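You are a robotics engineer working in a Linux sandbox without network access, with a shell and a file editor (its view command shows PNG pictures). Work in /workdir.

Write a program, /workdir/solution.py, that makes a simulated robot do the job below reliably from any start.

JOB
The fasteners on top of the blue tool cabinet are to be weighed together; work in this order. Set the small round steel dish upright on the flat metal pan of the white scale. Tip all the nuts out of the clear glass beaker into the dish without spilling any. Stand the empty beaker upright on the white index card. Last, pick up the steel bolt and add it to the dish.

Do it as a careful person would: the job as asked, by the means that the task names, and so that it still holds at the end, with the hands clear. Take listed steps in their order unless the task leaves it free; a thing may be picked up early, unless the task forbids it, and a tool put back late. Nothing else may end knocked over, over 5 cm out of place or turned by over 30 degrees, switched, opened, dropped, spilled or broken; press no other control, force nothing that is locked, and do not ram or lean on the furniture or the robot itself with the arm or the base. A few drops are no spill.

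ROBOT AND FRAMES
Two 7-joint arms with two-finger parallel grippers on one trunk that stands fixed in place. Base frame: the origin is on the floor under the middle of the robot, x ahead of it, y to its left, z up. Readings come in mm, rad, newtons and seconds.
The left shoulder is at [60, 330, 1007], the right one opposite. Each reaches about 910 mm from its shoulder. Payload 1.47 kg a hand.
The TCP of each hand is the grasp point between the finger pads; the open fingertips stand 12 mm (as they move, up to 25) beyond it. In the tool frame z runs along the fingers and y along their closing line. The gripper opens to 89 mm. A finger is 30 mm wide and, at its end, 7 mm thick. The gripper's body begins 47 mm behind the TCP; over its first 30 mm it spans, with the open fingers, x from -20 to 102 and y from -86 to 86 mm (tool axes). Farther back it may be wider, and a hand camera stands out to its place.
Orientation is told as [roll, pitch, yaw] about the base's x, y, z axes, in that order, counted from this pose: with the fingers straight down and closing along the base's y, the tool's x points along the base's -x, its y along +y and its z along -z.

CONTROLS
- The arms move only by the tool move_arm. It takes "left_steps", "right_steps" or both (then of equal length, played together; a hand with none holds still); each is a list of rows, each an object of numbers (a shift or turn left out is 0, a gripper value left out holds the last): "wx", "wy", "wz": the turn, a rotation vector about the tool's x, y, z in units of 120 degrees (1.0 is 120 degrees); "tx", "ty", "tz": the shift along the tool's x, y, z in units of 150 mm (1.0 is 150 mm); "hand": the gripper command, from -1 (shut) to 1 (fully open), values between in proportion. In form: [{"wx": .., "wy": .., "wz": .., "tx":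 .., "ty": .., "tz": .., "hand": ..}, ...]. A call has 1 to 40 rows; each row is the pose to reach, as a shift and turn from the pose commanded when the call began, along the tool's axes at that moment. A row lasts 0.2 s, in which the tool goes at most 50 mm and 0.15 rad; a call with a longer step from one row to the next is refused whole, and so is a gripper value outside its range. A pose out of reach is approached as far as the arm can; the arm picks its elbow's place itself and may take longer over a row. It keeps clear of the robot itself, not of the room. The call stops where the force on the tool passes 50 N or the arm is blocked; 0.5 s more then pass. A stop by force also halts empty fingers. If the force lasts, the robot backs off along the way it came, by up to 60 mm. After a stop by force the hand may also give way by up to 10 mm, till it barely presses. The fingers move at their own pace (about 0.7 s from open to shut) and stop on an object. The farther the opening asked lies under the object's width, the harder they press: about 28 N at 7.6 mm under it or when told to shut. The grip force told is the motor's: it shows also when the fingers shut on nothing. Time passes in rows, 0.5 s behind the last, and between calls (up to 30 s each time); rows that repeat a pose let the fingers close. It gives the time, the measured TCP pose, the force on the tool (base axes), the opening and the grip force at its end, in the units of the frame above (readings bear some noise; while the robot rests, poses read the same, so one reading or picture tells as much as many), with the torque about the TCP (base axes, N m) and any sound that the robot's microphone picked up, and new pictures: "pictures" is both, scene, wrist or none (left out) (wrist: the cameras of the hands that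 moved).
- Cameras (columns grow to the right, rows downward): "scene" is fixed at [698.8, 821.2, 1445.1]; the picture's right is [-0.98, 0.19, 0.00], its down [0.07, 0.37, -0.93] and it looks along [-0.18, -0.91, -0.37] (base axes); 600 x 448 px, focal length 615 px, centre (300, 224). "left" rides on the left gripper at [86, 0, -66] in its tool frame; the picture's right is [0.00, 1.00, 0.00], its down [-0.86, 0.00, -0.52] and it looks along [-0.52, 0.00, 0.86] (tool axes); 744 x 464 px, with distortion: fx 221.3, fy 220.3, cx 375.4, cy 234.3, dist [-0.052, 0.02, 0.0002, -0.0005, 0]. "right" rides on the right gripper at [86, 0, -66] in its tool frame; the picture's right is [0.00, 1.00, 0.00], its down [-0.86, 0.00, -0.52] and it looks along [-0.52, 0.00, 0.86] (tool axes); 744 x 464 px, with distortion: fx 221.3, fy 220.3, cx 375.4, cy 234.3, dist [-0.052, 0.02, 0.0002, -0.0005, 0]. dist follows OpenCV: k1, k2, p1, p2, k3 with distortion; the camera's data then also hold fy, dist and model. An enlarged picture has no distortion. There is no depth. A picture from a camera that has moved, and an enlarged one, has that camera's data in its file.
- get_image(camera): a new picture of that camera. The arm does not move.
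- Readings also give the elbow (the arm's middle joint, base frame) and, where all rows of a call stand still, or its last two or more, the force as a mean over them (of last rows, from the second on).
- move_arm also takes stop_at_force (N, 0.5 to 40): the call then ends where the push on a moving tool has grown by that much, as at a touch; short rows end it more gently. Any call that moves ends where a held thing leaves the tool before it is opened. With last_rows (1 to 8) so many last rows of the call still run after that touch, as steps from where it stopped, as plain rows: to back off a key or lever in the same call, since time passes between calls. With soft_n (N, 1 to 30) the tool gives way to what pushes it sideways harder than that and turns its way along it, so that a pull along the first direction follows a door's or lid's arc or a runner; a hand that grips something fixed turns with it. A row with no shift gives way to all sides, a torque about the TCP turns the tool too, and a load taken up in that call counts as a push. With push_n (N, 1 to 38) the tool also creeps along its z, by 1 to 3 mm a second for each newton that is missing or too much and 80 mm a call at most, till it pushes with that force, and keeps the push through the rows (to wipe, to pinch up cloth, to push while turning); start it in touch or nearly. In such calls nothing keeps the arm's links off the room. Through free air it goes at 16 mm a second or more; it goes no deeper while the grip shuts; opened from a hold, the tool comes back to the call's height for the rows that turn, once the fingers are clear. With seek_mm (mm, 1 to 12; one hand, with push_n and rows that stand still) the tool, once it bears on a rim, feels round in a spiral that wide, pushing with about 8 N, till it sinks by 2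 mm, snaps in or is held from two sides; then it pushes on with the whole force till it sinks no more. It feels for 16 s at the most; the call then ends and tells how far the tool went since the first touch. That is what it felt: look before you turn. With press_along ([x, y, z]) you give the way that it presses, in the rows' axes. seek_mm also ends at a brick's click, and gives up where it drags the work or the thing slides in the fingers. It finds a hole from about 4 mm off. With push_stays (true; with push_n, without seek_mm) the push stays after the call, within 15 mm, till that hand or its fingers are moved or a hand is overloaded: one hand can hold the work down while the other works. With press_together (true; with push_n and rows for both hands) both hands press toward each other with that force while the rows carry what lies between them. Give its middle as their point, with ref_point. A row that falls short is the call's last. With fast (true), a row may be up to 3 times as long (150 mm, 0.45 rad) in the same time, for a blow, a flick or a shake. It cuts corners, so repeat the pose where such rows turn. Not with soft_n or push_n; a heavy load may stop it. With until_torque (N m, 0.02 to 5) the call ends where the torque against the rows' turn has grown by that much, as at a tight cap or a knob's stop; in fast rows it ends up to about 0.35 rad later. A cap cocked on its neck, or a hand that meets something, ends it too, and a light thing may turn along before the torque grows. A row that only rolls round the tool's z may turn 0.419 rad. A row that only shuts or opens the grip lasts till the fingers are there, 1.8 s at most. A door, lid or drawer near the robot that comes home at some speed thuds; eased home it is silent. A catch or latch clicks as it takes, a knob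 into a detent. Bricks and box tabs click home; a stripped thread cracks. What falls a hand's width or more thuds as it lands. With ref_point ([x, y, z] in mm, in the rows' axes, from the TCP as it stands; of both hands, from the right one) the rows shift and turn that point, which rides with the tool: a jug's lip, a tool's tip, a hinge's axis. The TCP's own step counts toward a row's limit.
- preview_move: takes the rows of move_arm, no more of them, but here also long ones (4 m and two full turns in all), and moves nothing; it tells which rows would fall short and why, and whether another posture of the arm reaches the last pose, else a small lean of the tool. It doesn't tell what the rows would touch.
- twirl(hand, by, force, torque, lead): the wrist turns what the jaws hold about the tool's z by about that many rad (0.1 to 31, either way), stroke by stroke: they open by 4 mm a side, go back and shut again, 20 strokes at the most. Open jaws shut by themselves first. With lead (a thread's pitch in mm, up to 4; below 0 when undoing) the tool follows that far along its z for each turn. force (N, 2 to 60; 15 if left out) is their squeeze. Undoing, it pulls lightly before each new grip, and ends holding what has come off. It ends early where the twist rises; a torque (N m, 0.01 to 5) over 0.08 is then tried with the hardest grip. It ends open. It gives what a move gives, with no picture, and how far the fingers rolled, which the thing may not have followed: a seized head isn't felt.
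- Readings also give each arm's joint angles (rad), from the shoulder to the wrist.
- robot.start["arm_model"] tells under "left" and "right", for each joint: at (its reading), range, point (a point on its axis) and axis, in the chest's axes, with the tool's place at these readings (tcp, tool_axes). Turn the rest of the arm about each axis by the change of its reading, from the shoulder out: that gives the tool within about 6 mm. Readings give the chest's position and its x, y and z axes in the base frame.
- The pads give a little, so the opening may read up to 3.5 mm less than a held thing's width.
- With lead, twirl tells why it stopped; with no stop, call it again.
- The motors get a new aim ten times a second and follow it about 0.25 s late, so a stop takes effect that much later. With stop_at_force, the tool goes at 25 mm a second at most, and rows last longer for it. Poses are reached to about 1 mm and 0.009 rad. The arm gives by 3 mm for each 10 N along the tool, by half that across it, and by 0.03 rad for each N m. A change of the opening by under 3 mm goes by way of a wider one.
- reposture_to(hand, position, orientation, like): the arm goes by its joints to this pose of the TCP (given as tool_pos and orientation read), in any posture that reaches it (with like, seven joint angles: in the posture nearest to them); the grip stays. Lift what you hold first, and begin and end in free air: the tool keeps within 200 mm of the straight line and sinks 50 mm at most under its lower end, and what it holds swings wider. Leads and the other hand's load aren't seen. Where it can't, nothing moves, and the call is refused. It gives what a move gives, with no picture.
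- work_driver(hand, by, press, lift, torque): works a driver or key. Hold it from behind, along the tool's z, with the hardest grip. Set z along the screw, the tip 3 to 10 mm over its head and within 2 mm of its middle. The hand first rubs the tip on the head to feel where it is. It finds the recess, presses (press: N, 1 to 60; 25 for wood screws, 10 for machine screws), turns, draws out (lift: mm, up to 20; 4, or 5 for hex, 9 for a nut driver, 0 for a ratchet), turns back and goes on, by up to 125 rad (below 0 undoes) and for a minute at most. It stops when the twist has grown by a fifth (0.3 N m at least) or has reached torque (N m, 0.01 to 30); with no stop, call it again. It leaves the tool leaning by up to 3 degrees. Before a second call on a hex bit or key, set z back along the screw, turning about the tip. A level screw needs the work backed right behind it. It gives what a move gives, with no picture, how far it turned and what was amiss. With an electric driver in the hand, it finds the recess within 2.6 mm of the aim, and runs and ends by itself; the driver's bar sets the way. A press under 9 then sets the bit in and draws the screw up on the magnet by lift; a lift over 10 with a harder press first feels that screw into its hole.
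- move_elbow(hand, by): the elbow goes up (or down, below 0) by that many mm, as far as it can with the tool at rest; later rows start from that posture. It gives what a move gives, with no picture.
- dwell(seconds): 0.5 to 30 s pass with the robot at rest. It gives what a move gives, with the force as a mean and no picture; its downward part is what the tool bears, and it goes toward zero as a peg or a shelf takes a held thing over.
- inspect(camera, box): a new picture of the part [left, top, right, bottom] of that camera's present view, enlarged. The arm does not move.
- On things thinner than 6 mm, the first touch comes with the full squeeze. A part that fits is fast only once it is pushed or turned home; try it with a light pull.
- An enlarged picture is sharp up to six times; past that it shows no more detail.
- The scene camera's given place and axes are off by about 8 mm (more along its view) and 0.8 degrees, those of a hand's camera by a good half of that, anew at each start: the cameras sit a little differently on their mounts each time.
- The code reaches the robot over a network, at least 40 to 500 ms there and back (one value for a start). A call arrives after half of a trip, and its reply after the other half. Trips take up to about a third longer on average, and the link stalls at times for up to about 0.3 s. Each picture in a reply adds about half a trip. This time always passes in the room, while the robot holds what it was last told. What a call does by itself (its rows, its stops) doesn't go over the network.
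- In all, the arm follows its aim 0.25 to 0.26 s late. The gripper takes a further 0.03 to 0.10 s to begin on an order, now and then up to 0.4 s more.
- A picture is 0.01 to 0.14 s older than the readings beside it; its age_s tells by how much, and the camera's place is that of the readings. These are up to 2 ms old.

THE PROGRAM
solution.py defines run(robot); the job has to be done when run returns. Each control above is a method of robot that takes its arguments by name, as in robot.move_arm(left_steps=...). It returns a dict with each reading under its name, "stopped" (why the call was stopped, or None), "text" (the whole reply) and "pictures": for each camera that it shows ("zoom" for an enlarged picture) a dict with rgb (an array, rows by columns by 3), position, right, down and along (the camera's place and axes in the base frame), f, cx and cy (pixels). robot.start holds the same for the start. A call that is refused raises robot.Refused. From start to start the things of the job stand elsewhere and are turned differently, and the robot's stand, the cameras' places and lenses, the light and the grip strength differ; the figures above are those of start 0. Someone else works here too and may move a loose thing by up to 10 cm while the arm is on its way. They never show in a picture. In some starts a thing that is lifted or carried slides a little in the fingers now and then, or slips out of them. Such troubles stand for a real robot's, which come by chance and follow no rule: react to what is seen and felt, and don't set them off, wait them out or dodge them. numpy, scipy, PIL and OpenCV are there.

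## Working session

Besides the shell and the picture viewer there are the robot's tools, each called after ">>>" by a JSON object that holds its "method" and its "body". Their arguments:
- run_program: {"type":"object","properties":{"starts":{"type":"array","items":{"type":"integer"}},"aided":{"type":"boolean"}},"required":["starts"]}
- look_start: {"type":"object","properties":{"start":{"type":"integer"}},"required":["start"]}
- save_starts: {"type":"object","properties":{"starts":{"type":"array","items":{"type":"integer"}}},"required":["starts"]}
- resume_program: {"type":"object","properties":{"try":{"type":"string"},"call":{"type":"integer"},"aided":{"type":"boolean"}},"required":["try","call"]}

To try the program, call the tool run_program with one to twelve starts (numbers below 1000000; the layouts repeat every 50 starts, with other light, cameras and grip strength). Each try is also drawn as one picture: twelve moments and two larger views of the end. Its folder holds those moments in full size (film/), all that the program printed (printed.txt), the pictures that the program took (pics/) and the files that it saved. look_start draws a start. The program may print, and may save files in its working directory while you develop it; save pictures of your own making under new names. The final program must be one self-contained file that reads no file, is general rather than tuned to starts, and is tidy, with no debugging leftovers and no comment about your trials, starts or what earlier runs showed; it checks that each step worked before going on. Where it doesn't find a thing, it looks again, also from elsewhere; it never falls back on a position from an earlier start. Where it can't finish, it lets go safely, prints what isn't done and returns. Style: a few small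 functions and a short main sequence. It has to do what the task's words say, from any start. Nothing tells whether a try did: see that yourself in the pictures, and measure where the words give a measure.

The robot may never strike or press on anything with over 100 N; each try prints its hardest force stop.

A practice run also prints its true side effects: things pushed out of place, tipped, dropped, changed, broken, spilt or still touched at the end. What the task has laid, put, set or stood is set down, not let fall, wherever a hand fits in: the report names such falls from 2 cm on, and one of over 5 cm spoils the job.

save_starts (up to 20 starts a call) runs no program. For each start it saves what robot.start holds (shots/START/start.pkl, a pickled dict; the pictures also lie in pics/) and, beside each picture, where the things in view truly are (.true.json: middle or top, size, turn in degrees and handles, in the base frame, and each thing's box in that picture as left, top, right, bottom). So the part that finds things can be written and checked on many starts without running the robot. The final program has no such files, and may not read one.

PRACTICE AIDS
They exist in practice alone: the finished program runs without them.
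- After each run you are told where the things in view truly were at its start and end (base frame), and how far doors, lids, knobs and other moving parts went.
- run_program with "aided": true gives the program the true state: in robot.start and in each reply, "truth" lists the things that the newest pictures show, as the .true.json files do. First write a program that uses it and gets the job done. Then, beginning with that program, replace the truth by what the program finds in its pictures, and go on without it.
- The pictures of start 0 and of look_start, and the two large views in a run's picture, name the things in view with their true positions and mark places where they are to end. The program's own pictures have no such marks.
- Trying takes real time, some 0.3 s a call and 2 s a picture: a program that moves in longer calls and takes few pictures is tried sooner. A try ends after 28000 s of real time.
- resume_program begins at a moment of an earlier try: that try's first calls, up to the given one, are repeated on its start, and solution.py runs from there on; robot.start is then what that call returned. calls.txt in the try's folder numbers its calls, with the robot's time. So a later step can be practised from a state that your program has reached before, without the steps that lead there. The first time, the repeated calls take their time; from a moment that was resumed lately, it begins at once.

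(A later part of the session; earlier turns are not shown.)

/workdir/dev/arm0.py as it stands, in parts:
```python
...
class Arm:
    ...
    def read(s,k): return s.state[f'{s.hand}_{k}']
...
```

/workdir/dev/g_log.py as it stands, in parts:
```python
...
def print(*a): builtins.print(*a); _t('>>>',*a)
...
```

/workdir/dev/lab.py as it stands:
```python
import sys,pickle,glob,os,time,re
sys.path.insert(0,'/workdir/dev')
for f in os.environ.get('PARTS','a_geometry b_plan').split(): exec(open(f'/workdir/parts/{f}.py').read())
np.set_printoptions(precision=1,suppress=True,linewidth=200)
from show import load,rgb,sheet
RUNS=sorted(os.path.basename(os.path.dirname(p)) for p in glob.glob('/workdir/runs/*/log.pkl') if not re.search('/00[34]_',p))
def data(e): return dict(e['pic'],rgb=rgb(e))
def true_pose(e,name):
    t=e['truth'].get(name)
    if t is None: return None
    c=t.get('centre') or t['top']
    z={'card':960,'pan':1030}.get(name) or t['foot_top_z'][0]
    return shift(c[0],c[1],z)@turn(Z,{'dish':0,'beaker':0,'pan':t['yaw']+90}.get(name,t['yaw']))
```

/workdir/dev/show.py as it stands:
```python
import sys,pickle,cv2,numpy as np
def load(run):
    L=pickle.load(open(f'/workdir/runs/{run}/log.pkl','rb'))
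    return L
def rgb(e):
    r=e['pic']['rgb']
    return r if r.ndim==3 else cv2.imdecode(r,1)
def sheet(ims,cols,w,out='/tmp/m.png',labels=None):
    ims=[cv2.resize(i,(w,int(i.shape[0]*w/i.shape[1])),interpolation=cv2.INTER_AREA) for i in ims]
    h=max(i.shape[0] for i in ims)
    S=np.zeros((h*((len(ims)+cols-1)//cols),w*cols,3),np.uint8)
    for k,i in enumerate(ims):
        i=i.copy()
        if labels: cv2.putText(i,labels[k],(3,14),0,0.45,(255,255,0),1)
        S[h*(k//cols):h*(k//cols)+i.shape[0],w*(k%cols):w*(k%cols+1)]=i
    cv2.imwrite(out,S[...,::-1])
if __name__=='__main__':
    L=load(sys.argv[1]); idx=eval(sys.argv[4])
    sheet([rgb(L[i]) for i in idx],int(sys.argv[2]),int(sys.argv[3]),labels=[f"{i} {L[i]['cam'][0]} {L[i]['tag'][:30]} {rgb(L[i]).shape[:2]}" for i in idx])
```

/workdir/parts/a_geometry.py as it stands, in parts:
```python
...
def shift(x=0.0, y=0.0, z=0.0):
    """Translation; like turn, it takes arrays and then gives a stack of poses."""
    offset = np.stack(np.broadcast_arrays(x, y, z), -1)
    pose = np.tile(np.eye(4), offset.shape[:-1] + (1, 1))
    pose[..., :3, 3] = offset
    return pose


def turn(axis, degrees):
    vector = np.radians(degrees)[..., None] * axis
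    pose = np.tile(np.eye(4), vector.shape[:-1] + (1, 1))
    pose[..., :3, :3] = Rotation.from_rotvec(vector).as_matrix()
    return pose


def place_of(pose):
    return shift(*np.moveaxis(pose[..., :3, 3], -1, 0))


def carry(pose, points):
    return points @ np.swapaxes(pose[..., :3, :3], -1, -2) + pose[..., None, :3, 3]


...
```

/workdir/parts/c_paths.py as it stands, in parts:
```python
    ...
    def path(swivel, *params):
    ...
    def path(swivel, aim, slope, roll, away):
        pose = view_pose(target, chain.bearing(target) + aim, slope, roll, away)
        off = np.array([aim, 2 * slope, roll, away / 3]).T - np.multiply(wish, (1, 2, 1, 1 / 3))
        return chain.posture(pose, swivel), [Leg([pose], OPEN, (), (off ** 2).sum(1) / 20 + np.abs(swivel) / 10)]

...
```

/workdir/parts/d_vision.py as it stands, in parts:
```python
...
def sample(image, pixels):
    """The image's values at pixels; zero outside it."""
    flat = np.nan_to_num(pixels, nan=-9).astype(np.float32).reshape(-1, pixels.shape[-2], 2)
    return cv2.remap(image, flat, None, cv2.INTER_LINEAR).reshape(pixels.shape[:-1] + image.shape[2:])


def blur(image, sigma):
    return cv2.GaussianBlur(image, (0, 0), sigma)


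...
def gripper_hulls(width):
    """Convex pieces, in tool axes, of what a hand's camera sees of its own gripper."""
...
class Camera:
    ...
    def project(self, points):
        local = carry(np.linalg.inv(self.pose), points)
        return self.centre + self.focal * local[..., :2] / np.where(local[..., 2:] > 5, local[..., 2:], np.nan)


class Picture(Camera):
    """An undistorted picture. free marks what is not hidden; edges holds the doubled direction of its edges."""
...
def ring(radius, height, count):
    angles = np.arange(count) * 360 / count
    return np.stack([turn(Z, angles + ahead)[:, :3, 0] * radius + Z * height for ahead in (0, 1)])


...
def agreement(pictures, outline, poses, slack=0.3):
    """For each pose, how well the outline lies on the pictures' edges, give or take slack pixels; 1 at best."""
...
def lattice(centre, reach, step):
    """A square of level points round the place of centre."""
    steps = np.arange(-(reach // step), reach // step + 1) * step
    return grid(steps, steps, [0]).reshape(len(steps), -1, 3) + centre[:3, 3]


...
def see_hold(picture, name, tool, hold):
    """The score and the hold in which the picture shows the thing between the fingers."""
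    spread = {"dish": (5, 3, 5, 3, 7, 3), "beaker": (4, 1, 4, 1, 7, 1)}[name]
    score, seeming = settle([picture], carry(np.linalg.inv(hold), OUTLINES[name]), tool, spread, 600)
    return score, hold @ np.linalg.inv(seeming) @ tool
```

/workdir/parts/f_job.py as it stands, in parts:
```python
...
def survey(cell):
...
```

```bash
cd /workdir && cat /tmp/t10.py /tmp/t12.py /tmp/t14.py; ls runs/006_start5; cat runs/006_start5/trace.txt | cut -c1-220 | head -150
```

```text
import os; os.environ['PARTS']='a_geometry b_plan d_vision'
exec(open('/workdir/dev/lab.py').read())
def tp(e,n):
    P=true_pose(e,n)
    if P is not None and n=='beaker': P=place_of(P@turn(Z,e['truth']['beaker']['yaw'])@shift(2))
    return P
OUT={}
for run in [r for r in RUNS if len(sys.argv)<2 or r in sys.argv]:
    L=load(run); C={h:np.eye(4) for h in HANDS}
    def pic(e): return Picture(data(e),C[e['cam']],[carry(e['tool'],h) for h in gripper_hulls(e['w'])])
    t=time.time(); W={}
    home=[pic(e) for e in L[:2]]
    sc,W['cabinet']=seek_cabinet(home,W,shift(400,0,960),500); s=f'{run} cab {sc:.2f}'
    E=[e for e in L if e['tag'].startswith('survey/views')]; ps=[pic(e) for e in E]; e=E[-1]
    calibrate(home+ps,list(C.values()))
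    for n in SEEKERS:
        sc,W[n]=SEEKERS[n](ps,W,W['cabinet'],30 if n=='cabinet' else 330)
        s+=f' | {n} {sc:.2f} '+str(W[n][:2,3]-(0 if n=='cabinet' else tp(e,n)[:2,3]))
    print(s,'t=%.0f'%(time.time()-t),flush=True); OUT[run]=(W,C)
pickle.dump(OUT,open('/workdir/dev/survey.pkl','wb'))
import os; os.environ['PARTS']='a_geometry b_plan d_vision'
exec(open('/workdir/dev/lab.py').read())
SV=pickle.load(open('/workdir/dev/survey.pkl','rb'))
def tp(e,n):
    P=true_pose(e,n)
    if P is not None and n=='beaker': P=place_of(P@turn(Z,e['truth']['beaker']['yaw'])@shift(2))
    return P
ST={}
for run in RUNS:
    L=load(run); W,C=SV[run]; cnt={}
    for i,e in enumerate(L):
        if not e['tag'].endswith('check/look'): continue
        f=e['finds'][0]; n=f['name']; w=dict(f['world'],cabinet=W['cabinet'])
        hid=[carry(e['tool'],h) for h in gripper_hulls(e['w'])]
        if e['tag'].startswith('set_dish_on_scale/check') and n=='pan': hid.append(hull('dish',tp(e,'dish')))
        if e['tag'].startswith('pour_nuts/check'): pass
        p=Picture(data(e),C[e['cam']],hid); t=time.time()
        sc,P=SEEKERS[n]([p],w,f['near'],130); d=P[:2,3]-tp(e,n)[:2,3]
        k=cnt[e['tag'],n]=cnt.get((e['tag'],n),-1)+1
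        ST.setdefault((e['tag'][:-11],n,k%3),[]).append((sc,np.hypot(*d),time.time()-t))
        if np.hypot(*d)>4: print('BAD',run,i,e['tag'],n,'%.2f'%sc,d,flush=True)
for k,v in ST.items():
    v=np.array(v); print(k,'score min %.2f med %.2f'%(v[:,0].min(),np.median(v[:,0])),'err med %.1f max %.1f'%(np.median(v[:,1]),v[:,1].max()),'t %.1f'%v[:,2].mean())
import os; os.environ['PARTS']='a_geometry b_plan d_vision'
exec(open('/workdir/dev/lab.py').read())
SV=pickle.load(open('/workdir/dev/survey.pkl','rb'))
def tp(e,n):
    P=true_pose(e,n)
    if P is not None and n=='beaker': P=place_of(P@turn(Z,e['truth']['beaker']['yaw'])@shift(2))
    return P
for run in RUNS:
    L=load(run); W,C=SV[run]; holds={}; out={'dish':'','beaker':''}
    for i,e in enumerate(L):
        t=e['tag']; n='dish' if t.startswith('set_dish') else 'beaker' if t.startswith(('pour','stand')) else None
        if n is None: continue
        if 'pick_up/check' in t: holds[n]=np.linalg.inv(tp(e,n))@e['tool']; continue
        if not {'dish':3,'beaker':60}[n]<e['w']<{'dish':14,'beaker':80}[n]: continue
        p=Picture(data(e),C[e['cam']],[carry(e['tool'],h) for h in gripper_hulls(e['w'])]); t0=time.time()
        sc,h=see_hold(p,n,e['tool'],holds[n]); P=e['tool']@np.linalg.inv(h); tr=e['truth'][n]
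        mid=carry(P,np.array([[0,0,{'dish':21,'beaker':47.5}[n]]]))[0]
        out[n]+=' [%.2f %.0f/%d e%.0f]'%(sc,np.degrees(np.arccos(P[2,2])),tr['tilt'],np.linalg.norm(mid-tr['centre']))
    print(run,out['dish'],'|',out['beaker'],'%.1f'%(time.time()-t0))
calls.txt
film
film.png
log.pkl
model.pkl
pics
printed.txt
solution.py
trace.txt
#1 pic0 survey/look left f=212
#2 pic1 survey/look right f=212
#3 3.9 survey/views/bring/take_posture r [249.2, -506.3, 1206.8] F [0.8, 0.5, 0.1] w 88.8 q [-0.7, -0.8, -0.0, 2.1, -0.0, 1.6, 0.0]  
#4 7.2 survey/views/bring/take_posture l [537.4, 161.9, 1246.0] F [0.2, 0.3, -1.4] w 89.0 q [0.2, -0.1, -0.0, 1.5, 0.4, 1.4, -0.1]  
#5 pic2 survey/views/look left f=212
#6 9.2 survey/views/bring/take_posture l [417.2, 133.2, 1193.4] F [0.4, -1.0, 0.3] w 89.0 q [0.5, -0.8, 0.0, 2.4, 0.0, 0.7, -0.0]  
#7 pic3 survey/views/look left f=212
#8 11.4 survey/views/bring/take_posture l [456.9, 16.9, 1245.5] F [0.3, -0.9, 0.2] w 89.0 q [0.7, -0.1, 0.1, 1.5, -0.4, 1.4, 0.1]  
      ~ nuts [[582, -95, 968], [582, -125, 968], [601, -110, 968]]
#9 pic4 survey/views/look left f=212
#10 12.9 survey/views/bring/take_posture l [546.8, 57.0, 1245.3] F [0.8, 0.4, -0.8] w 89.0 q [0.5, 0.2, 0.0, 1.0, -0.0, 1.6, 0.1]  
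      ~ nuts [[582, -125, 968], [563, -110, 968]]
#11 pic5 survey/views/look left f=212
#12 15.4 survey/views/bring/take_posture l [249.0, 506.1, 1206.4] F [0.0, -0.6, -0.3] w 89.0 q [-0.7, -0.9, -0.0, 2.1, -0.0, 1.6, 0.0]  
#13 18.6 survey/views/bring/take_posture r [457.6, 13.3, 1246.0] F [0.0, 0.4, -0.4] w 88.8 q [0.7, -0.0, 0.2, 1.4, -0.4, 1.4, 0.1]  
#14 pic6 survey/views/look right f=212
#15 21.3 survey/views/bring/take_posture r [424.0, -102.2, 1193.4] F [0.1, 0.3, -0.7] w 88.8 q [0.6, -0.7, -0.0, 2.3, -0.0, 0.7, 0.0]  
      ~ nuts [[601, -110, 968]]
#16 pic7 survey/views/look right f=212
#17 23.5 survey/views/bring/take_posture r [544.6, -125.7, 1246.0] F [0.0, 0.6, -0.4] w 88.8 q [0.4, -0.0, -0.1, 1.4, 0.4, 1.4, -0.1]  
      ~ nuts [[582, -95, 968], [582, -125, 968], [563, -110, 968], [601, -110, 968]]
#18 pic8 survey/views/look right f=212
#19 25.7 survey/views/bring/take_posture r [542.8, -35.1, 1248.8] F [0.6, 0.1, -0.3] w 88.8 q [0.5, 0.2, 0.0, 1.0, 0.0, 1.6, -0.1]  
#20 pic9 survey/views/look right f=212
#21 32.9 set_dish_on_scale/pick_up/bring/take_posture r [249.5, -505.9, 1207.0] F [-0.4, 0.7, 0.1] w 88.8 q [-0.7, -0.8, -0.0, 2.1, -0.0, 1.6, 0.0]  
#22 35.6 set_dish_on_scale/pick_up/bring/take_posture l [505.1, 61.1, 1179.6] F [0.3, 0.3, 0.1] w 89.0 q [-0.0, -0.1, 0.4, 1.7, 0.5, 1.2, -1.5]  
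#23 38.1 set_dish_on_scale/pick_up/move l [627.1, -9.2, 1084.5] F [0.0, 0.1, -0.2] w 33.8 q [0.1, 0.4, 0.4, 1.4, 0.2, 1.0, -1.4]  
#24 pic10 set_dish_on_scale/pick_up/check/look left f=212
#25 39.6 set_dish_on_scale/pick_up/move l [630.5, -27.4, 1054.9] F [-1.0, 0.4, 0.1] w 33.8 q [0.1, 0.4, 0.4, 1.4, 0.2, 0.9, -1.4]  
#26 pic11 set_dish_on_scale/pick_up/check/look left f=212
#27 43.0 set_dish_on_scale/pick_up/move l [640.5, -51.2, 1011.1] F [-0.5, -0.7, 0.4] w 33.8 q [0.2, 0.5, 0.4, 1.4, 0.2, 0.9, -1.4]  
#28 44.2 set_dish_on_scale/pick_up/move l [641.4, -53.0, 1005.9] F [0.5, -0.7, 0.4] w 33.8 q [0.2, 0.5, 0.4, 1.4, 0.2, 0.8, -1.4]  
#29 pic12 set_dish_on_scale/pick_up/check/look left f=212
#30 45.4 set_dish_on_scale/pick_up/grip l [642.5, -52.4, 1006.9] F [2.5, 1.3, 1.2] w 6.7 q [0.2, 0.5, 0.4, 1.4, 0.2, 0.8, -1.4]  
      ~ dish [713, -69, 982] yaw -10.0 tilt 1
#31 47.3 set_dish_on_scale/pick_up/move l [640.3, -54.5, 1026.6] F [0.1, -0.7, -3.0] w 6.5 q [0.2, 0.5, 0.4, 1.4, 0.2, 0.9, -1.4]  
      ~ dish [709, -71, 997] yaw -11.0 tilt 4
#32 pic13 set_dish_on_scale/pick_up/look left f=212
#33 49.4 set_dish_on_scale/pick_up/move l [639.7, -51.1, 1123.6] F [0.7, -0.1, -3.5] w 6.5 q [0.2, 0.5, 0.4, 1.1, 0.2, 1.2, -1.3]  
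      ~ dish [709, -68, 1095] yaw -11.0 tilt 3
#34 52.8 set_dish_on_scale/move l [592.9, 168.8, 1129.9] F [1.6, -0.3, -3.1] w 6.5 q [-0.1, -0.1, 0.2, 1.8, 0.4, 1.0, -1.3]  
      ~ dish [662, 185, 1101] yaw 15.0 tilt 3
#35 pic14 set_dish_on_scale/check/look left f=212
#36 54.1 set_dish_on_scale/lower/move l [592.0, 166.6, 1100.7] F [-0.6, 0.4, -3.0] w 6.5 q [-0.1, -0.1, 0.3, 1.9, 0.4, 0.9, -1.3]  
      ~ dish [661, 183, 1072] yaw 16.0 tilt 3
#37 56.7 set_dish_on_scale/lower/move l [593.1, 167.8, 1081.2] F [-0.2, -0.7, -1.9] w 6.5 q [-0.0, -0.1, 0.3, 2.0, 0.4, 0.8, -1.3] TOUCH 
      ~ dish [663, 184, 1053] yaw 16.0 tilt 3
#38 58.6 set_dish_on_scale/grip l [593.1, 167.7, 1080.1] F [-0.4, 0.0, 0.5] w 30.0 q [-0.0, -0.1, 0.3, 2.0, 0.4, 0.8, -1.3]  
      ~ dish [662, 184, 1051] yaw 16.0 tilt 0
#39 60.5 set_dish_on_scale/move l [561.3, 200.4, 1157.0] F [-0.3, 0.0, -0.9] w 30.0 q [-0.1, -0.2, 0.2, 1.9, 0.4, 1.1, -1.3]  
#40 pic15 set_dish_on_scale/check/look left f=212
#41 61.5 pour_nuts/pick_up/rise/move l [562.0, 201.0, 1181.3] F [0.1, 0.3, -0.7] w 30.0 q [-0.1, -0.2, 0.2, 1.8, 0.4, 1.1, -1.3]  
#42 77.6 pour_nuts/pick_up/bring/take_posture l [437.1, -27.4, 1180.0] F [-0.6, -0.4, 0.6] w 30.0 q [0.8, -0.4, 0.1, 2.3, -1.3, 0.5, 1.5]  
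#43 79.4 pour_nuts/pick_up/move l [498.5, -81.9, 1054.8] F [-0.7, -0.3, 0.8] w 88.9 q [0.7, -0.0, 0.1, 2.2, -1.9, 0.5, 2.1]  
#44 pic16 pour_nuts/pick_up/check/look left f=224
#45 80.8 pour_nuts/pick_up/move l [528.1, -94.8, 1040.9] F [-0.2, 0.6, -0.1] w 88.9 q [0.7, 0.1, 0.1, 2.1, -1.9, 0.5, 2.1]  
      ~ nuts [[601, -110, 968]]
#46 pic17 pour_nuts/pick_up/check/look left f=212
#47 83.6 pour_nuts/pick_up/move l [570.0, -109.6, 1024.7] F [-0.2, -0.4, -0.3] w 88.9 q [0.7, 0.2, 0.1, 1.9, -2.0, 0.5, 2.2]  
#48 84.8 pour_nuts/pick_up/move l [577.2, -110.0, 1022.7] F [0.1, 0.5, -0.5] w 88.9 q [0.7, 0.3, 0.1, 1.9, -2.0, 0.5, 2.2]  
      ~ nuts [[582, -95, 968], [582, -125, 968], [563, -110, 968], [601, -110, 968]]
#49 pic18 pour_nuts/pick_up/check/look left f=212
#50 86.6 pour_nuts/pick_up/grip l [576.8, -110.2, 1022.9] F [0.0, -0.6, 0.1] w 70.2 q [0.7, 0.3, 0.1, 1.9, -2.0, 0.5, 2.2]  
#51 87.7 pour_nuts/pick_up/move l [577.1, -110.0, 1041.2] F [0.5, 0.0, -1.9] w 70.2 q [0.7, 0.2, 0.1, 1.9, -1.9, 0.5, 2.1]  
      ~ beaker [582, -112, 1026] yaw 89.0 tilt 0
#52 pic19 pour_nuts/pick_up/look left f=212
#53 89.8 pour_nuts/pick_up/move l [578.6, -109.8, 1141.8] F [0.2, 0.0, -1.0] w 70.2 q [0.6, 0.1, 0.1, 1.8, -1.5, 0.4, 1.7]  
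      ~ beaker [584, -112, 1127] yaw 89.0 tilt 1
#54 94.4 pour_nuts/move l [600.3, 161.3, 1149.5] F [-1.1, 0.1, -2.0] w 70.2 q [0.6, 0.2, 0.1, 1.7, -1.2, 1.5, 1.9]  
      ~ beaker [605, 165, 1134] yaw 160.0 tilt 2
      ~ nuts [[592, 171, 1094], [620, 160, 1095], [599, 148, 1094], [613, 183, 1095]]
#55 pic20 pour_nuts/look left f=212
#56 96.6 pour_nuts/move l [585.1, 181.5, 1160.1] F [0.3, 0.1, -0.9] w 70.2 q [0.5, 0.1, 0.1, 1.5, -0.7, 1.4, 0.9]  
      ~ beaker [580, 184, 1145] yaw 131.0 tilt 38
      ~ nuts [[558, 192, 1112], [569, 176, 1103], [560, 165, 1110], [571, 194, 1102]]
#57 pic21 pour_nuts/look left f=212
#58 99.5 pour_nuts/move l [620.0, 236.5, 1141.4] F [0.4, -0.4, -1.3] w 70.2 q [0.3, 0.2, 0.0, 1.5, -0.5, 1.4, -0.3]  
      ~ beaker [614, 249, 1132] yaw 55.0 tilt 73
      ~ nuts [[610, 290, 1115], [591, 271, 1101], [579, 267, 1112], [604, 281, 1103]]
#59 pic22 pour_nuts/check/look left f=212
#60 102.0 pour_nuts/move l [643.8, 239.5, 1127.4] F [-0.3, -0.5, -1.6] w 70.2 q [0.3, 0.2, 0.1, 1.5, -0.7, 1.3, -0.7]  
      ~ beaker [642, 255, 1121] yaw 19.0 tilt 86
#61 107.4 pour_nuts/move l [657.9, 230.6, 1129.7] F [-0.8, -0.3, -1.2] w 70.2 q [0.3, 0.2, 0.1, 1.5, -0.8, 1.3, -0.9]  
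      ~ beaker [660, 247, 1127] yaw -8.0 tilt 99
#62 109.9 pour_nuts/move l [665.5, 220.3, 1130.0] F [0.3, -0.1, -0.9] w 70.2 q [0.4, 0.3, 0.1, 1.5, -1.0, 1.3, -1.0]  
      ~ beaker [671, 237, 1131] yaw -30.0 tilt 111
      ~ nuts [[689, 142, 1048], [705, 176, 1048]]
#63 pic23 pour_nuts/look left f=212
#64 113.3 pour_nuts/move l [620.3, 237.2, 1143.1] F [-0.2, -0.5, -1.2] w 70.2 q [0.3, 0.2, 0.1, 1.5, -0.5, 1.4, -0.3]  
      ~ beaker [615, 250, 1132] yaw 57.0 tilt 69
      ~ nuts [[639, 147, 1048], [689, 142, 1048], [705, 176, 1048], [672, 131, 1052]]
#65 pic24 pour_nuts/look left f=212
#66 117.8 pour_nuts/move l [601.4, 160.2, 1149.0] F [0.1, 1.2, -0.1] w 70.2 q [0.6, 0.2, 0.1, 1.7, -1.2, 1.5, 1.9]  
      ~ beaker [607, 166, 1133] yaw 159.0 tilt 8
#67 123.4 stand_beaker_on_card/move l [400.4, -237.5, 1140.9] F [0.1, 0.6, -1.9] w 70.2 q [1.1, 0.4, 0.4, 1.5, -1.4, 1.4, 1.8]  
      ~ beaker [407, -239, 1123] yaw 110.0 tilt 11
      ~ nuts [[705, 176, 1048]]
#68 pic25 stand_beaker_on_card/check/look left f=253
#69 127.2 stand_beaker_on_card/move l [520.5, -236.4, 1047.7] F [0.9, -0.4, -1.1] w 70.2 q [0.9, 0.6, 0.3, 1.4, -1.5, 1.1, 1.9]  
      ~ beaker [527, -238, 1030] yaw 110.0 tilt 11
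#70 pic26 stand_beaker_on_card/check/look left f=212
#71 129.8 stand_beaker_on_card/lower/move l [521.6, -235.0, 1032.3] F [0.5, 0.0, -0.7] w 70.2 q [1.0, 0.6, 0.2, 1.4, -1.5, 1.1, 1.9] TOUCH 
      ~ beaker [528, -236, 1015] yaw 110.0 tilt 10
#72 130.8 stand_beaker_on_card/grip l [522.3, -236.6, 1032.2] F [0.1, 0.3, 0.8] w 88.6 q [1.0, 0.6, 0.2, 1.4, -1.5, 1.1, 1.9]  
      ~ beaker [549, -232, 1010] yaw 110.0 tilt 0
      ~ card [531, -233, 962] yaw 146.0 tilt None
#73 132.6 stand_beaker_on_card/move l [439.0, -236.7, 1063.4] F [-0.3, -0.5, 0.7] w 88.6 q [1.0, 0.5, 0.3, 1.5, -1.5, 1.3, 1.9]  
#74 pic27 stand_beaker_on_card/check/look left f=224
#75 134.7 add_bolt/pick_up/rise/move l [348.6, -101.9, 1180.7] F [-0.3, -0.2, -0.1] w 88.6 q [1.0, -0.1, 0.4, 2.0, -1.2, 1.3, 1.8]  
#76 143.3 add_bolt/pick_up/bring/take_posture l [480.7, 24.8, 1180.0] F [-0.2, 0.4, -0.4] w 88.6 q [0.2, 0.2, 0.8, 1.3, -0.7, 1.7, 1.6]  
#77 145.6 add_bolt/pick_up/move l [549.1, -26.1, 1068.8] F [-0.5, -0.8, 0.1] w 30.6 q [0.3, 0.5, 0.7, 1.3, -0.9, 1.6, 1.7]  
#78 pic28 add_bolt/pick_up/check/look left f=212
#79 147.8 add_bolt/pick_up/move l [564.1, -13.5, 1036.8] F [-0.5, 0.1, -0.7] w 30.6 q [0.3, 0.5, 0.7, 1.4, -0.9, 1.5, 1.7]  
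#80 pic29 add_bolt/pick_up/check/look left f=212
#81 150.5 add_bolt/pick_up/move l [582.0, 0.4, 996.0] F [0.8, -0.1, -0.2] w 30.6 q [0.2, 0.5, 0.7, 1.4, -0.9, 1.4, 1.7]  
#82 152.5 add_bolt/pick_up/move l [584.2, 3.5, 989.6] F [0.2, 0.6, 0.3] w 30.6 q [0.2, 0.5, 0.7, 1.5, -0.9, 1.4, 1.8] TOUCH 
#83 153.3 add_bolt/pick_up/move l [584.2, 3.4, 989.6] F [0.5, 0.6, 1.0] w 30.6 q [0.2, 0.5, 0.7, 1.5, -0.9, 1.4, 1.8]  
#84 pic30 add_bolt/pick_up/check/look left f=212
#85 154.4 add_bolt/pick_up/grip l [584.1, 3.3, 989.7] F [0.5, 1.1, 0.6] w 9.7 q [0.2, 0.5, 0.7, 1.5, -0.9, 1.4, 1.8]  
#86 155.5 add_bolt/pick_up/move l [584.5, 5.1, 1010.9] F [0.7, 0.5, -1.0] w 9.7 q [0.2, 0.5, 0.7, 1.4, -0.9, 1.4, 1.7]  
      ~ bolt [590, 10, 990] yaw 37.0 tilt 1
#87 pic31 add_bolt/pick_up/look left f=212
#88 157.6 add_bolt/pick_up/move l [585.1, 4.2, 1109.4] F [-0.5, 0.4, -0.8] w 9.7 q [0.3, 0.5, 0.7, 1.1, -0.9, 1.7, 1.6]  
      ~ bolt [591, 9, 1088] yaw 37.0 tilt 1
#89 160.8 add_bolt/move l [660.7, 178.0, 1112.2] F [0.5, 0.4, -1.3] w 9.7 q [0.1, 0.5, 0.6, 1.1, -0.8, 1.6, 1.6]  
      ~ bolt [665, 185, 1091] yaw 59.0 tilt 2
      ~ nuts [[639, 147, 1048], [689, 142, 1048], [705, 176, 1048]]
#90 pic32 add_bolt/check/look left f=212
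#91 161.9 add_bolt/lower/move l [659.1, 178.9, 1100.3] F [-0.8, -0.2, -0.3] w 9.7 q [0.1, 0.5, 0.6, 1.1, -0.8, 1.6, 1.6]  
      ~ bolt [663, 185, 1079] yaw 59.0 tilt 1
#92 165.1 add_bolt/lower/move l [658.1, 178.8, 1073.9] F [-0.2, -0.5, 0.7] w 9.7 q [0.1, 0.5, 0.6, 1.2, -0.8, 1.5, 1.7] TOUCH 
      ~ bolt [663, 185, 1053] yaw 59.0 tilt 0
#93 166.1 add_bolt/grip l [658.1, 178.8, 1073.8] F [-0.5, 0.1, 0.8] w 23.8 q [0.1, 0.5, 0.6, 1.2, -0.8, 1.5, 1.7]  
#94 167.7 add_bolt/move l [658.2, 178.3, 1133.6] F [0.1, 0.8, -0.5] w 23.8 q [0.1, 0.5, 0.6, 1.0, -0.8, 1.7, 1.6]  
#95 pic33 add_bolt/check/look left f=212
#96 169.1 add_bolt/rise/move l [562.4, 202.6, 1181.4] F [-0.7, 0.2, 0.7] w 23.8 q [-0.0, 0.1, 0.6, 1.4, -0.6, 1.6, 1.6]  
      ~ nuts [[639, 147, 1048], [689, 142, 1048], [705, 176, 1048], [672, 131, 1052]]
#97 pic34 add_bolt/look left f=212
```

View /workdir/start0/pics/000_scene.png

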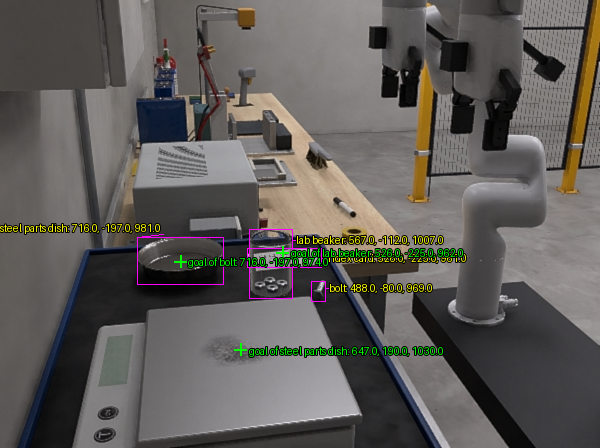

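```bash
cd /workdir && python3 dev/show.py 006_start5 4 480 "[18,20,21,22,23,24,25,26,27,32,33,34]"
```

```text
(no output)
```

View /tmp/m.png

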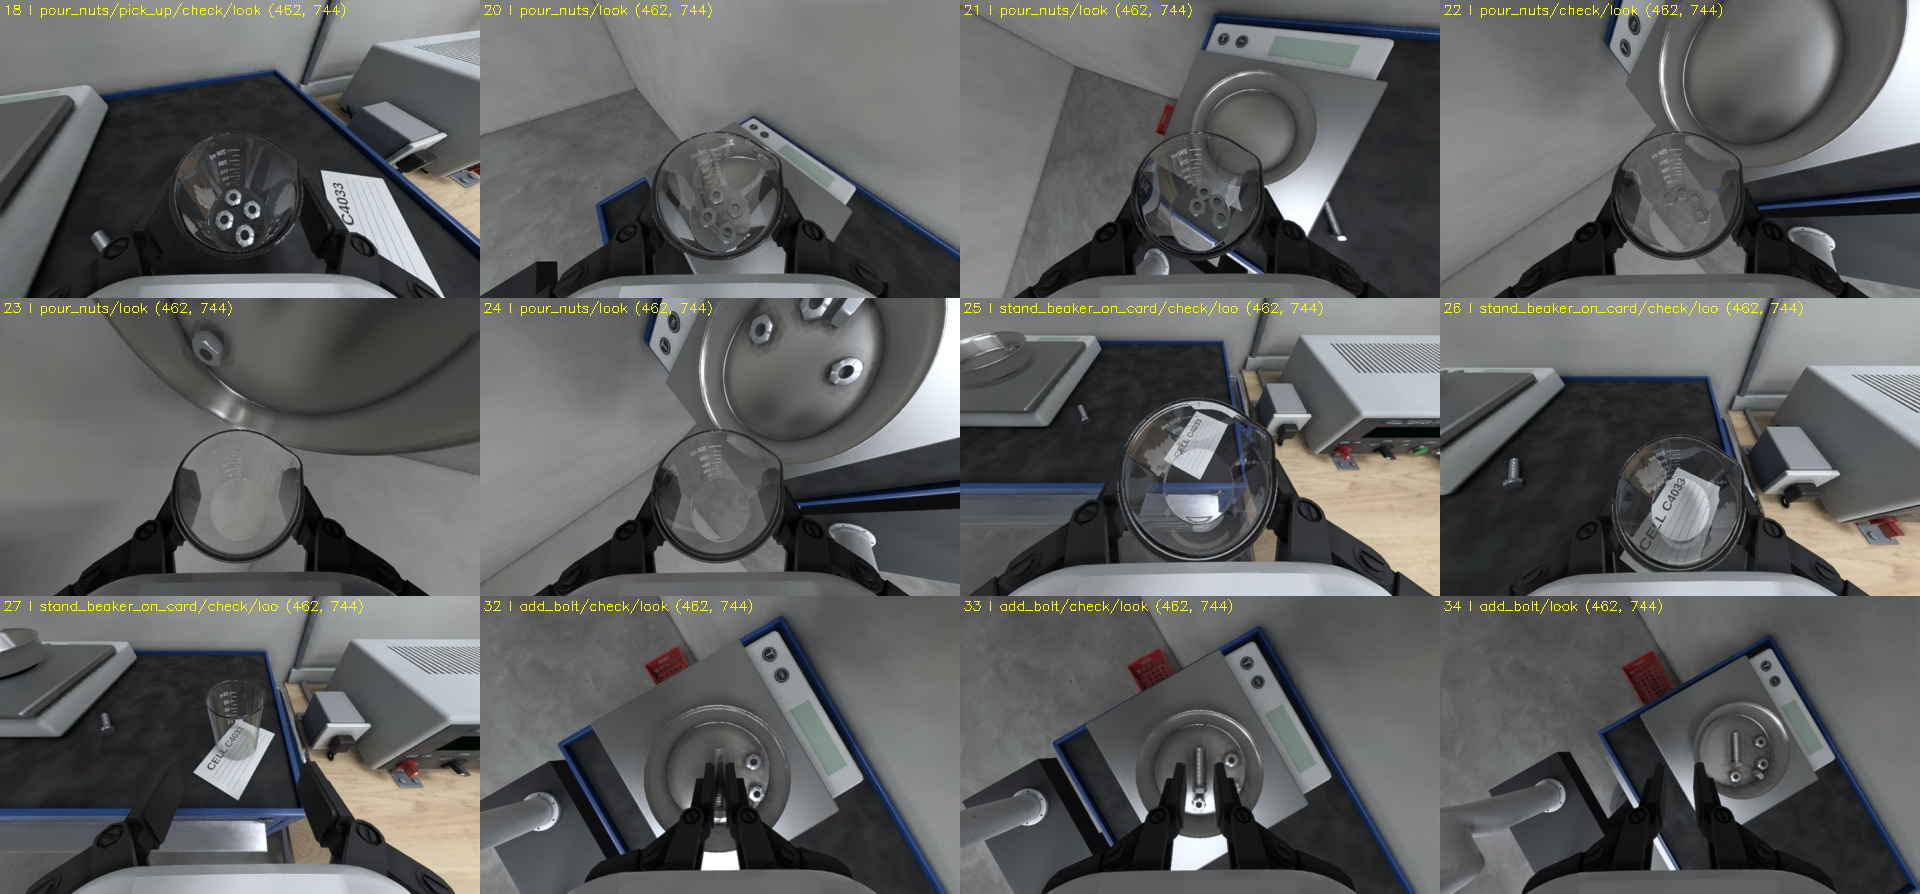

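```bash
cd /workdir && cat > /tmp/t20.py <<'EOF'
import os; os.environ['PARTS']='a_geometry b_plan d_vision'
exec(open('/workdir/dev/lab.py').read())
SV=pickle.load(open('/workdir/dev/survey.pkl','rb'))
def tp(e,n):
    P=true_pose(e,n)
    if P is not None and n=='beaker': P=place_of(P@turn(Z,e['truth']['beaker']['yaw'])@shift(2))
    return P
ims=[]
for run in RUNS:
    L=load(run); W,C=SV[run]; hold=None; seq=[]
    for i,e in enumerate(L):
        t=e['tag']
        if not t.startswith(('pour','stand')): continue
        if 'pick_up/check' in t: hold=np.linalg.inv(tp(e,'beaker'))@e['tool']; seq=[]; continue
        if not 60<e['w']<80: continue
        p=Picture(data(e),C[e['cam']],[carry(e['tool'],h) for h in gripper_hulls(e['w'])])
        sc,h=see_hold(p,'beaker',e['tool'],hold); seq.append((i,p,e['tool'],h))
    out=run
    for (i,a,ta,ha),(j,b,tb,hb) in zip(seq,seq[1:]):
        pts=lattice(np.eye(4),28,1)+Z*8; disc=np.hypot(pts[...,0],pts[...,1])<27
        ea=sample(a.edges,a.project(carry(ta@np.linalg.inv(hb),pts.reshape(-1,3)).reshape(pts.shape)))
        eb=sample(b.edges,b.project(carry(tb@np.linalg.inv(hb),pts.reshape(-1,3)).reshape(pts.shape)))
        d=(ea*eb).sum(-1)*disc
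        out+=' %d-%d:%.2f'%(i,j,blur(d,5).max())
    print(out,flush=True)
EOF
OMP_NUM_THREADS=1 python3 /tmp/t20.py
```

```text
005_start0 19-20:0.20 20-21:0.29 21-22:0.32 22-23:0.01 23-24:0.02 24-25:0.10 25-26:0.09
005_start2 19-20:0.49 20-21:0.18 21-22:0.48 22-23:0.18 23-24:0.24 24-25:0.16 25-26:0.22
005_start7 23-24:0.45 24-25:0.31 25-26:0.47 26-27:0.25 27-28:0.25 28-29:0.07 29-30:0.15
006_start10 25-26:0.22 26-27:0.08 27-28:0.33 28-29:0.07 29-30:0.00 30-31:0.16 31-32:0.28
006_start11 19-20:0.32 20-21:0.17 21-22:0.20 22-23:0.03 23-24:0.01 24-25:0.02 25-26:0.42
006_start3 23-24:0.47 24-25:0.26 25-26:0.46 26-27:0.01 27-28:0.02 28-29:0.00 29-30:0.16
006_start4 19-20:0.47 20-21:0.15 21-22:0.30 22-23:0.03 23-24:0.03 24-25:0.04 25-26:0.21
006_start5 19-20:0.26 20-21:0.18 21-22:0.26 22-23:0.01 23-24:0.01 24-25:0.07 25-26:0.14
006_start6 23-24:0.48 24-25:0.20 25-26:0.30 26-27:0.01 27-28:0.02 28-29:0.23 29-30:0.38
006_start8 19-20:0.49 20-21:0.20 21-22:0.39 22-23:0.01 23-24:0.02 24-25:0.01 25-26:0.39
006_start9 23-24:0.51 24-25:0.41 25-26:0.55 26-27:0.59 27-28:0.55 28-29:0.53 29-30:0.45
```

```bash
cd /workdir && cat > /tmp/s.py <<'EOF'
import sys; sys.path.insert(0,'/workdir/dev')
from show import *
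ims=[];lab=[]
for run,idx in (('006_start9',range(25,31)),('005_start2',range(21,27)),('005_start7',range(25,31)),('006_start10',range(27,33))):
    L=load(run)
    for i in idx: ims.append(rgb(L[i])[130:,180:564]); lab.append(f'{run} {i}')
sheet(ims,6,320,labels=lab)
EOF
python3 /tmp/s.py
```

```text
(no output)
```

View /tmp/m.png

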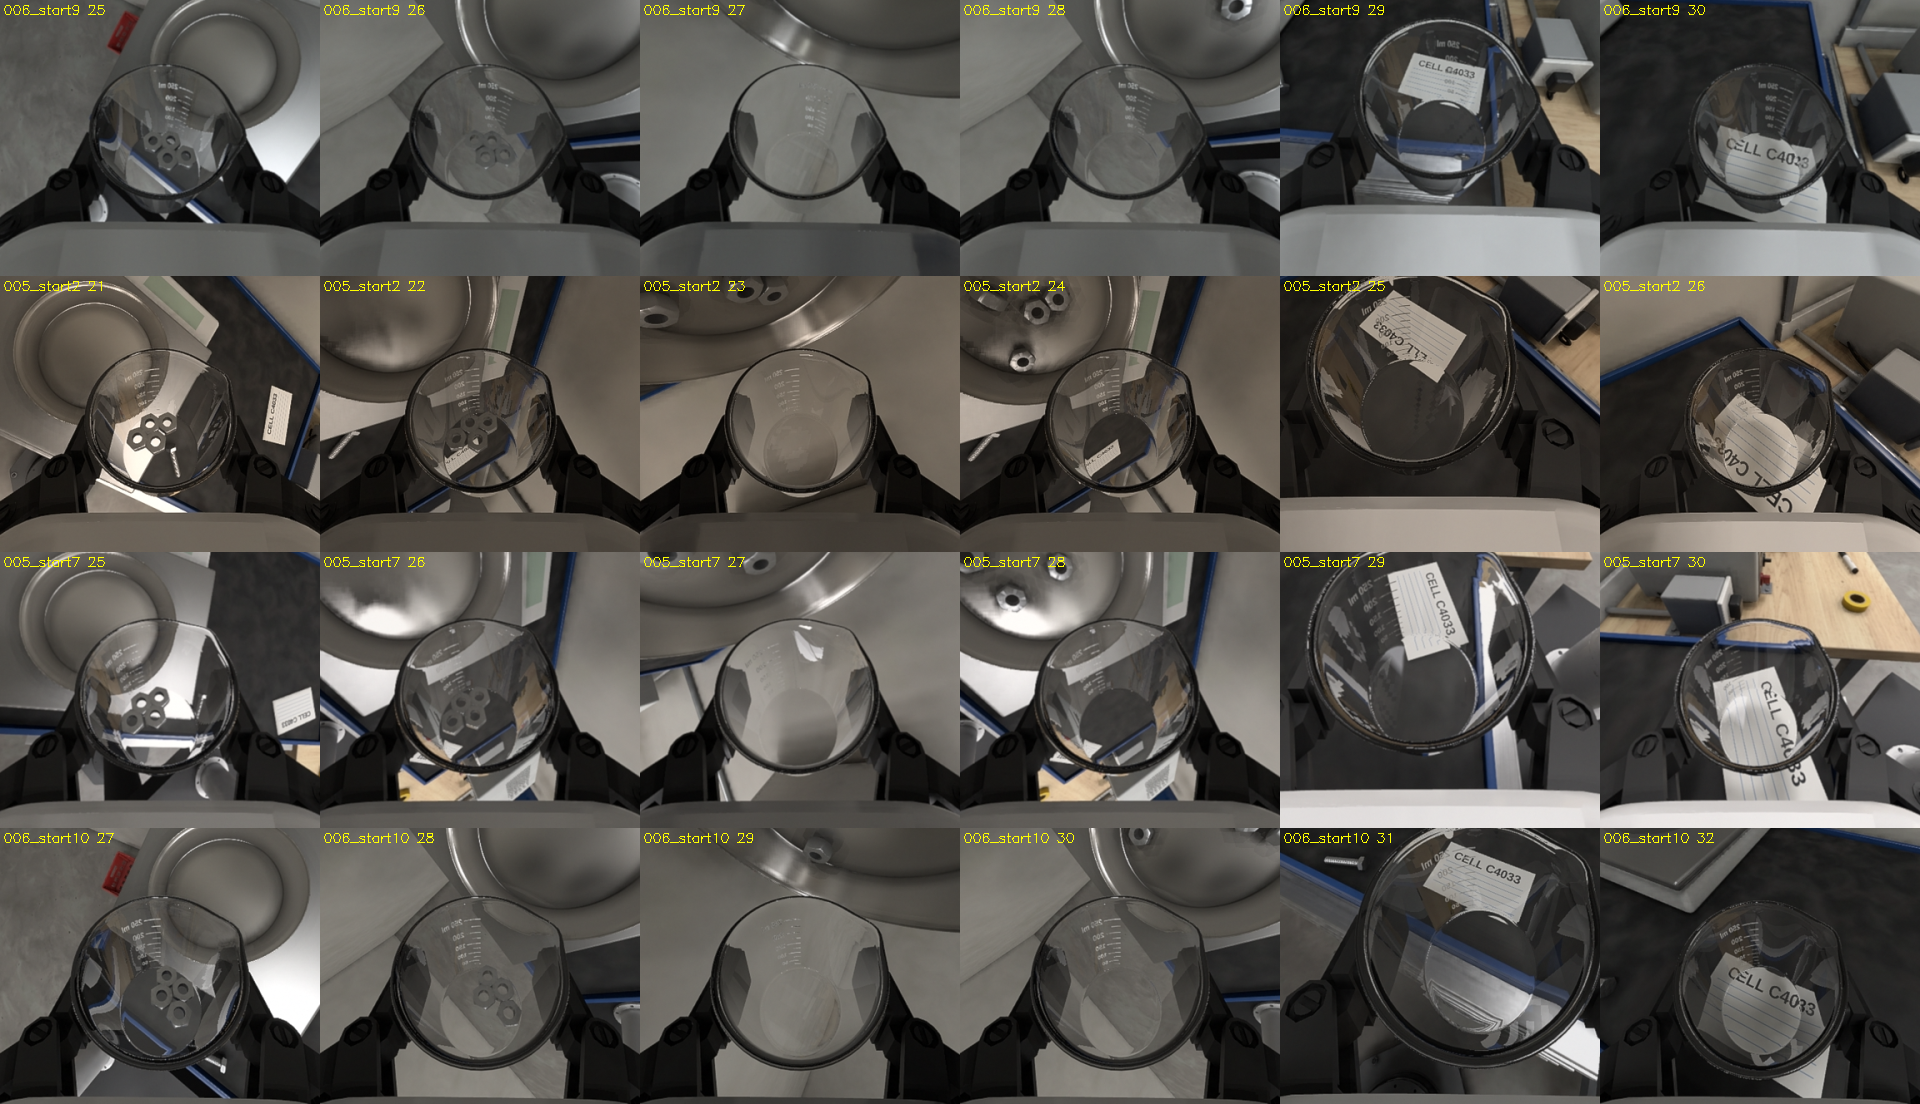

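```bash
cd /workdir && python3 - <<'EOF'
import json,glob
t=json.load(open(glob.glob('shots/5/pics/*scene.true.json')[0] if glob.glob('shots/5/pics/*scene.true.json') else glob.glob('shots/5/*scene*.true.json')[0]))
for x in (t if isinstance(t,list) else t.get('things',t)): print(x)
EOF
cat > /tmp/t21.py <<'EOF'
import os; os.environ['PARTS']='a_geometry b_plan d_vision'
exec(open('/workdir/dev/lab.py').read())
SV=pickle.load(open('/workdir/dev/survey.pkl','rb'))
def tp(e,n):
    P=true_pose(e,n)
    if P is not None and n=='beaker': P=place_of(P@turn(Z,e['truth']['beaker']['yaw'])@shift(2))
    return P
SEQ={}
for run in RUNS:
    L=load(run); W,C=SV[run]; hold=None; seq=[]
    for i,e in enumerate(L):
        t=e['tag']
        if not t.startswith(('pour','stand')): continue
        if 'pick_up/check' in t: hold=np.linalg.inv(tp(e,'beaker'))@e['tool']; seq=[]; continue
        if not 60<e['w']<80: continue
        p=Picture(data(e),C[e['cam']],[carry(e['tool'],h) for h in gripper_hulls(e['w'])])
        sc,h=see_hold(p,'beaker',e['tool'],hold); seq.append((i,p,e['tool'],h))
    SEQ[run]=seq
for r1,r2 in ((4.5,9.3),(5.2,9.3),(4,8.5),(5,10.3)):
  print(r1,r2)
  for run,seq in SEQ.items():
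    out=run
    for i,p,t,h in seq:
        NUT=np.hstack([ring(r1,11,14),ring(r2,11,14)])
        pts=lattice(np.eye(4),26,1).reshape(-1,3); pts=pts[np.hypot(pts[:,0],pts[:,1])<26]
        out+=' %d:%.2f'%(i,agreement([p],NUT,t@np.linalg.inv(h)@shift(*pts.T),0.5).max())
    print(out,flush=True)
EOF
OMP_NUM_THREADS=1 python3 /tmp/t21.py
```

```text
{'name': 'steel parts dish', 'centre': [713.0, -65.0, 981.0], 'size': [150.0, 146.0, 42.0], 'yaw': -6.0, 'tilt': 0, 'foot_top_z': [960.0, 1002.0], 'box': [381, 252, 474, 308]}
{'name': 'bench scale pan', 'top': [662.0, 190.0, 1030.0], 'size': [250.0, 220.0], 'yaw': -90.0}
{'name': 'lab beaker', 'centre': [582.0, -112.0, 1007.0], 'size': [75.0, 71.0, 95.0], 'yaw': 90.0, 'tilt': 0, 'foot_top_z': [960.0, 1055.0], 'box': [331, 252, 383, 335]}
{'name': 'card', 'top': [527.0, -236.0, 962.0], 'size': [120.0, 70.0], 'yaw': 148.0}
{'name': 'bolt', 'centre': [589.0, 9.0, 969.0], 'size': [58.0, 20.0, 17.0], 'yaw': 38.0, 'tilt': 0, 'foot_top_z': [960.0, 977.0], 'box': [317, 279, 332, 294]}
{'name': 'nut dish', 'top': [713.0, -65.0, 974.0], 'size': [94.0, 94.0], 'yaw': -6.0}
{'name': 'index card', 'centre': [527.0, -236.0, 961.0], 'size': [127.0, 76.0, 2.0], 'yaw': -28.0, 'tilt': 0, 'foot_top_z': [960.0, 962.0], 'box': [296, 358, 409, 408]}
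4.5 9.3
005_start0 19:0.91 20:0.76 21:0.67 22:0.37 23:0.18 24:0.19 25:0.33 26:0.44
005_start2 19:0.89 20:0.79 21:0.72 22:0.63 23:0.19 24:0.45 25:0.23 26:0.53
005_start7 23:0.89 24:0.72 25:0.71 26:0.66 27:0.20 28:0.25 29:0.26 30:0.44
006_start10 25:0.89 26:0.69 27:0.69 28:0.60 29:0.16 30:0.20 31:0.23 32:0.47
006_start11 19:0.91 20:0.79 21:0.64 22:0.54 23:0.13 24:0.18 25:0.34 26:0.30
006_start3 23:0.89 24:0.71 25:0.71 26:0.67 27:0.22 28:0.37 29:0.23 30:0.43
006_start4 19:0.89 20:0.77 21:0.68 22:0.50 23:0.23 24:0.21 25:0.22 26:0.40
006_start5 19:0.90 20:0.71 21:0.75 22:0.46 23:0.13 24:0.21 25:0.30 26:0.41
006_start6 23:0.91 24:0.78 25:0.69 26:0.54 27:0.19 28:0.26 29:0.27 30:0.43
006_start8 19:0.89 20:0.78 21:0.71 22:0.56 23:0.13 24:0.21 25:0.17 26:0.49
006_start9 23:0.89 24:0.79 25:0.68 26:0.49 27:0.24 28:0.24 29:0.28 30:0.48
5.2 9.3
005_start0 19:0.89 20:0.74 21:0.67 22:0.37 23:0.16 24:0.21 25:0.38 26:0.43
005_start2 19:0.87 20:0.75 21:0.72 22:0.62 23:0.20 24:0.44 25:0.23 26:0.53
005_start7 23:0.84 24:0.67 25:0.70 26:0.65 27:0.21 28:0.23 29:0.29 30:0.45
006_start10 25:0.85 26:0.68 27:0.68 28:0.56 29:0.16 30:0.21 31:0.24 32:0.47
006_start11 19:0.86 20:0.76 21:0.60 22:0.53 23:0.11 24:0.20 25:0.40 26:0.24
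006_start3 23:0.85 24:0.67 25:0.70 26:0.66 27:0.25 28:0.38 29:0.25 30:0.43
006_start4 19:0.86 20:0.76 21:0.68 22:0.48 23:0.22 24:0.20 25:0.25 26:0.40
006_start5 19:0.88 20:0.68 21:0.74 22:0.48 23:0.14 24:0.21 25:0.35 26:0.42
006_start6 23:0.88 24:0.76 25:0.69 26:0.55 27:0.23 28:0.25 29:0.32 30:0.43
006_start8 19:0.88 20:0.77 21:0.71 22:0.57 23:0.14 24:0.21 25:0.18 26:0.49
006_start9 23:0.87 24:0.78 25:0.68 26:0.50 27:0.25 28:0.25 29:0.29 30:0.48
4 8.5
005_start0 19:0.89 20:0.77 21:0.66 22:0.41 23:0.17 24:0.19 25:0.33 26:0.48
005_start2 19:0.87 20:0.82 21:0.73 22:0.65 23:0.19 24:0.44 25:0.25 26:0.48
005_start7 23:0.89 24:0.70 25:0.73 26:0.67 27:0.18 28:0.26 29:0.26 30:0.43
006_start10 25:0.88 26:0.68 27:0.71 28:0.66 29:0.17 30:0.23 31:0.21 32:0.50
006_start11 19:0.89 20:0.78 21:0.68 22:0.55 23:0.11 24:0.20 25:0.34 26:0.36
006_start3 23:0.88 24:0.72 25:0.72 26:0.66 27:0.22 28:0.46 29:0.25 30:0.41
006_start4 19:0.87 20:0.75 21:0.69 22:0.52 23:0.22 24:0.20 25:0.24 26:0.39
006_start5 19:0.89 20:0.71 21:0.74 22:0.46 23:0.14 24:0.24 25:0.29 26:0.42
006_start6 23:0.88 24:0.76 25:0.69 26:0.54 27:0.20 28:0.24 29:0.24 30:0.43
006_start8 19:0.87 20:0.78 21:0.72 22:0.58 23:0.14 24:0.21 25:0.16 26:0.49
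006_start9 23:0.87 24:0.79 25:0.69 26:0.51 27:0.24 28:0.22 29:0.27 30:0.48
5 10.3
005_start0 19:0.89 20:0.63 21:0.67 22:0.35 23:0.15 24:0.19 25:0.33 26:0.47
005_start2 19:0.86 20:0.64 21:0.71 22:0.62 23:0.18 24:0.42 25:0.24 26:0.55
005_start7 23:0.84 24:0.60 25:0.69 26:0.64 27:0.20 28:0.23 29:0.28 30:0.49
006_start10 25:0.85 26:0.62 27:0.64 28:0.48 29:0.18 30:0.23 31:0.25 32:0.49
006_start11 19:0.84 20:0.69 21:0.53 22:0.50 23:0.13 24:0.19 25:0.33 26:0.22
006_start3 23:0.83 24:0.68 25:0.69 26:0.68 27:0.21 28:0.41 29:0.20 30:0.50
006_start4 19:0.87 20:0.65 21:0.68 22:0.46 23:0.22 24:0.21 25:0.23 26:0.45
006_start5 19:0.87 20:0.59 21:0.70 22:0.45 23:0.16 24:0.18 25:0.32 26:0.47
006_start6 23:0.88 24:0.66 25:0.66 26:0.50 27:0.21 28:0.25 29:0.29 30:0.47
006_start8 19:0.87 20:0.66 21:0.69 22:0.51 23:0.14 24:0.22 25:0.20 26:0.51
006_start9 23:0.88 24:0.66 25:0.67 26:0.46 27:0.24 28:0.25 29:0.27 30:0.48
```

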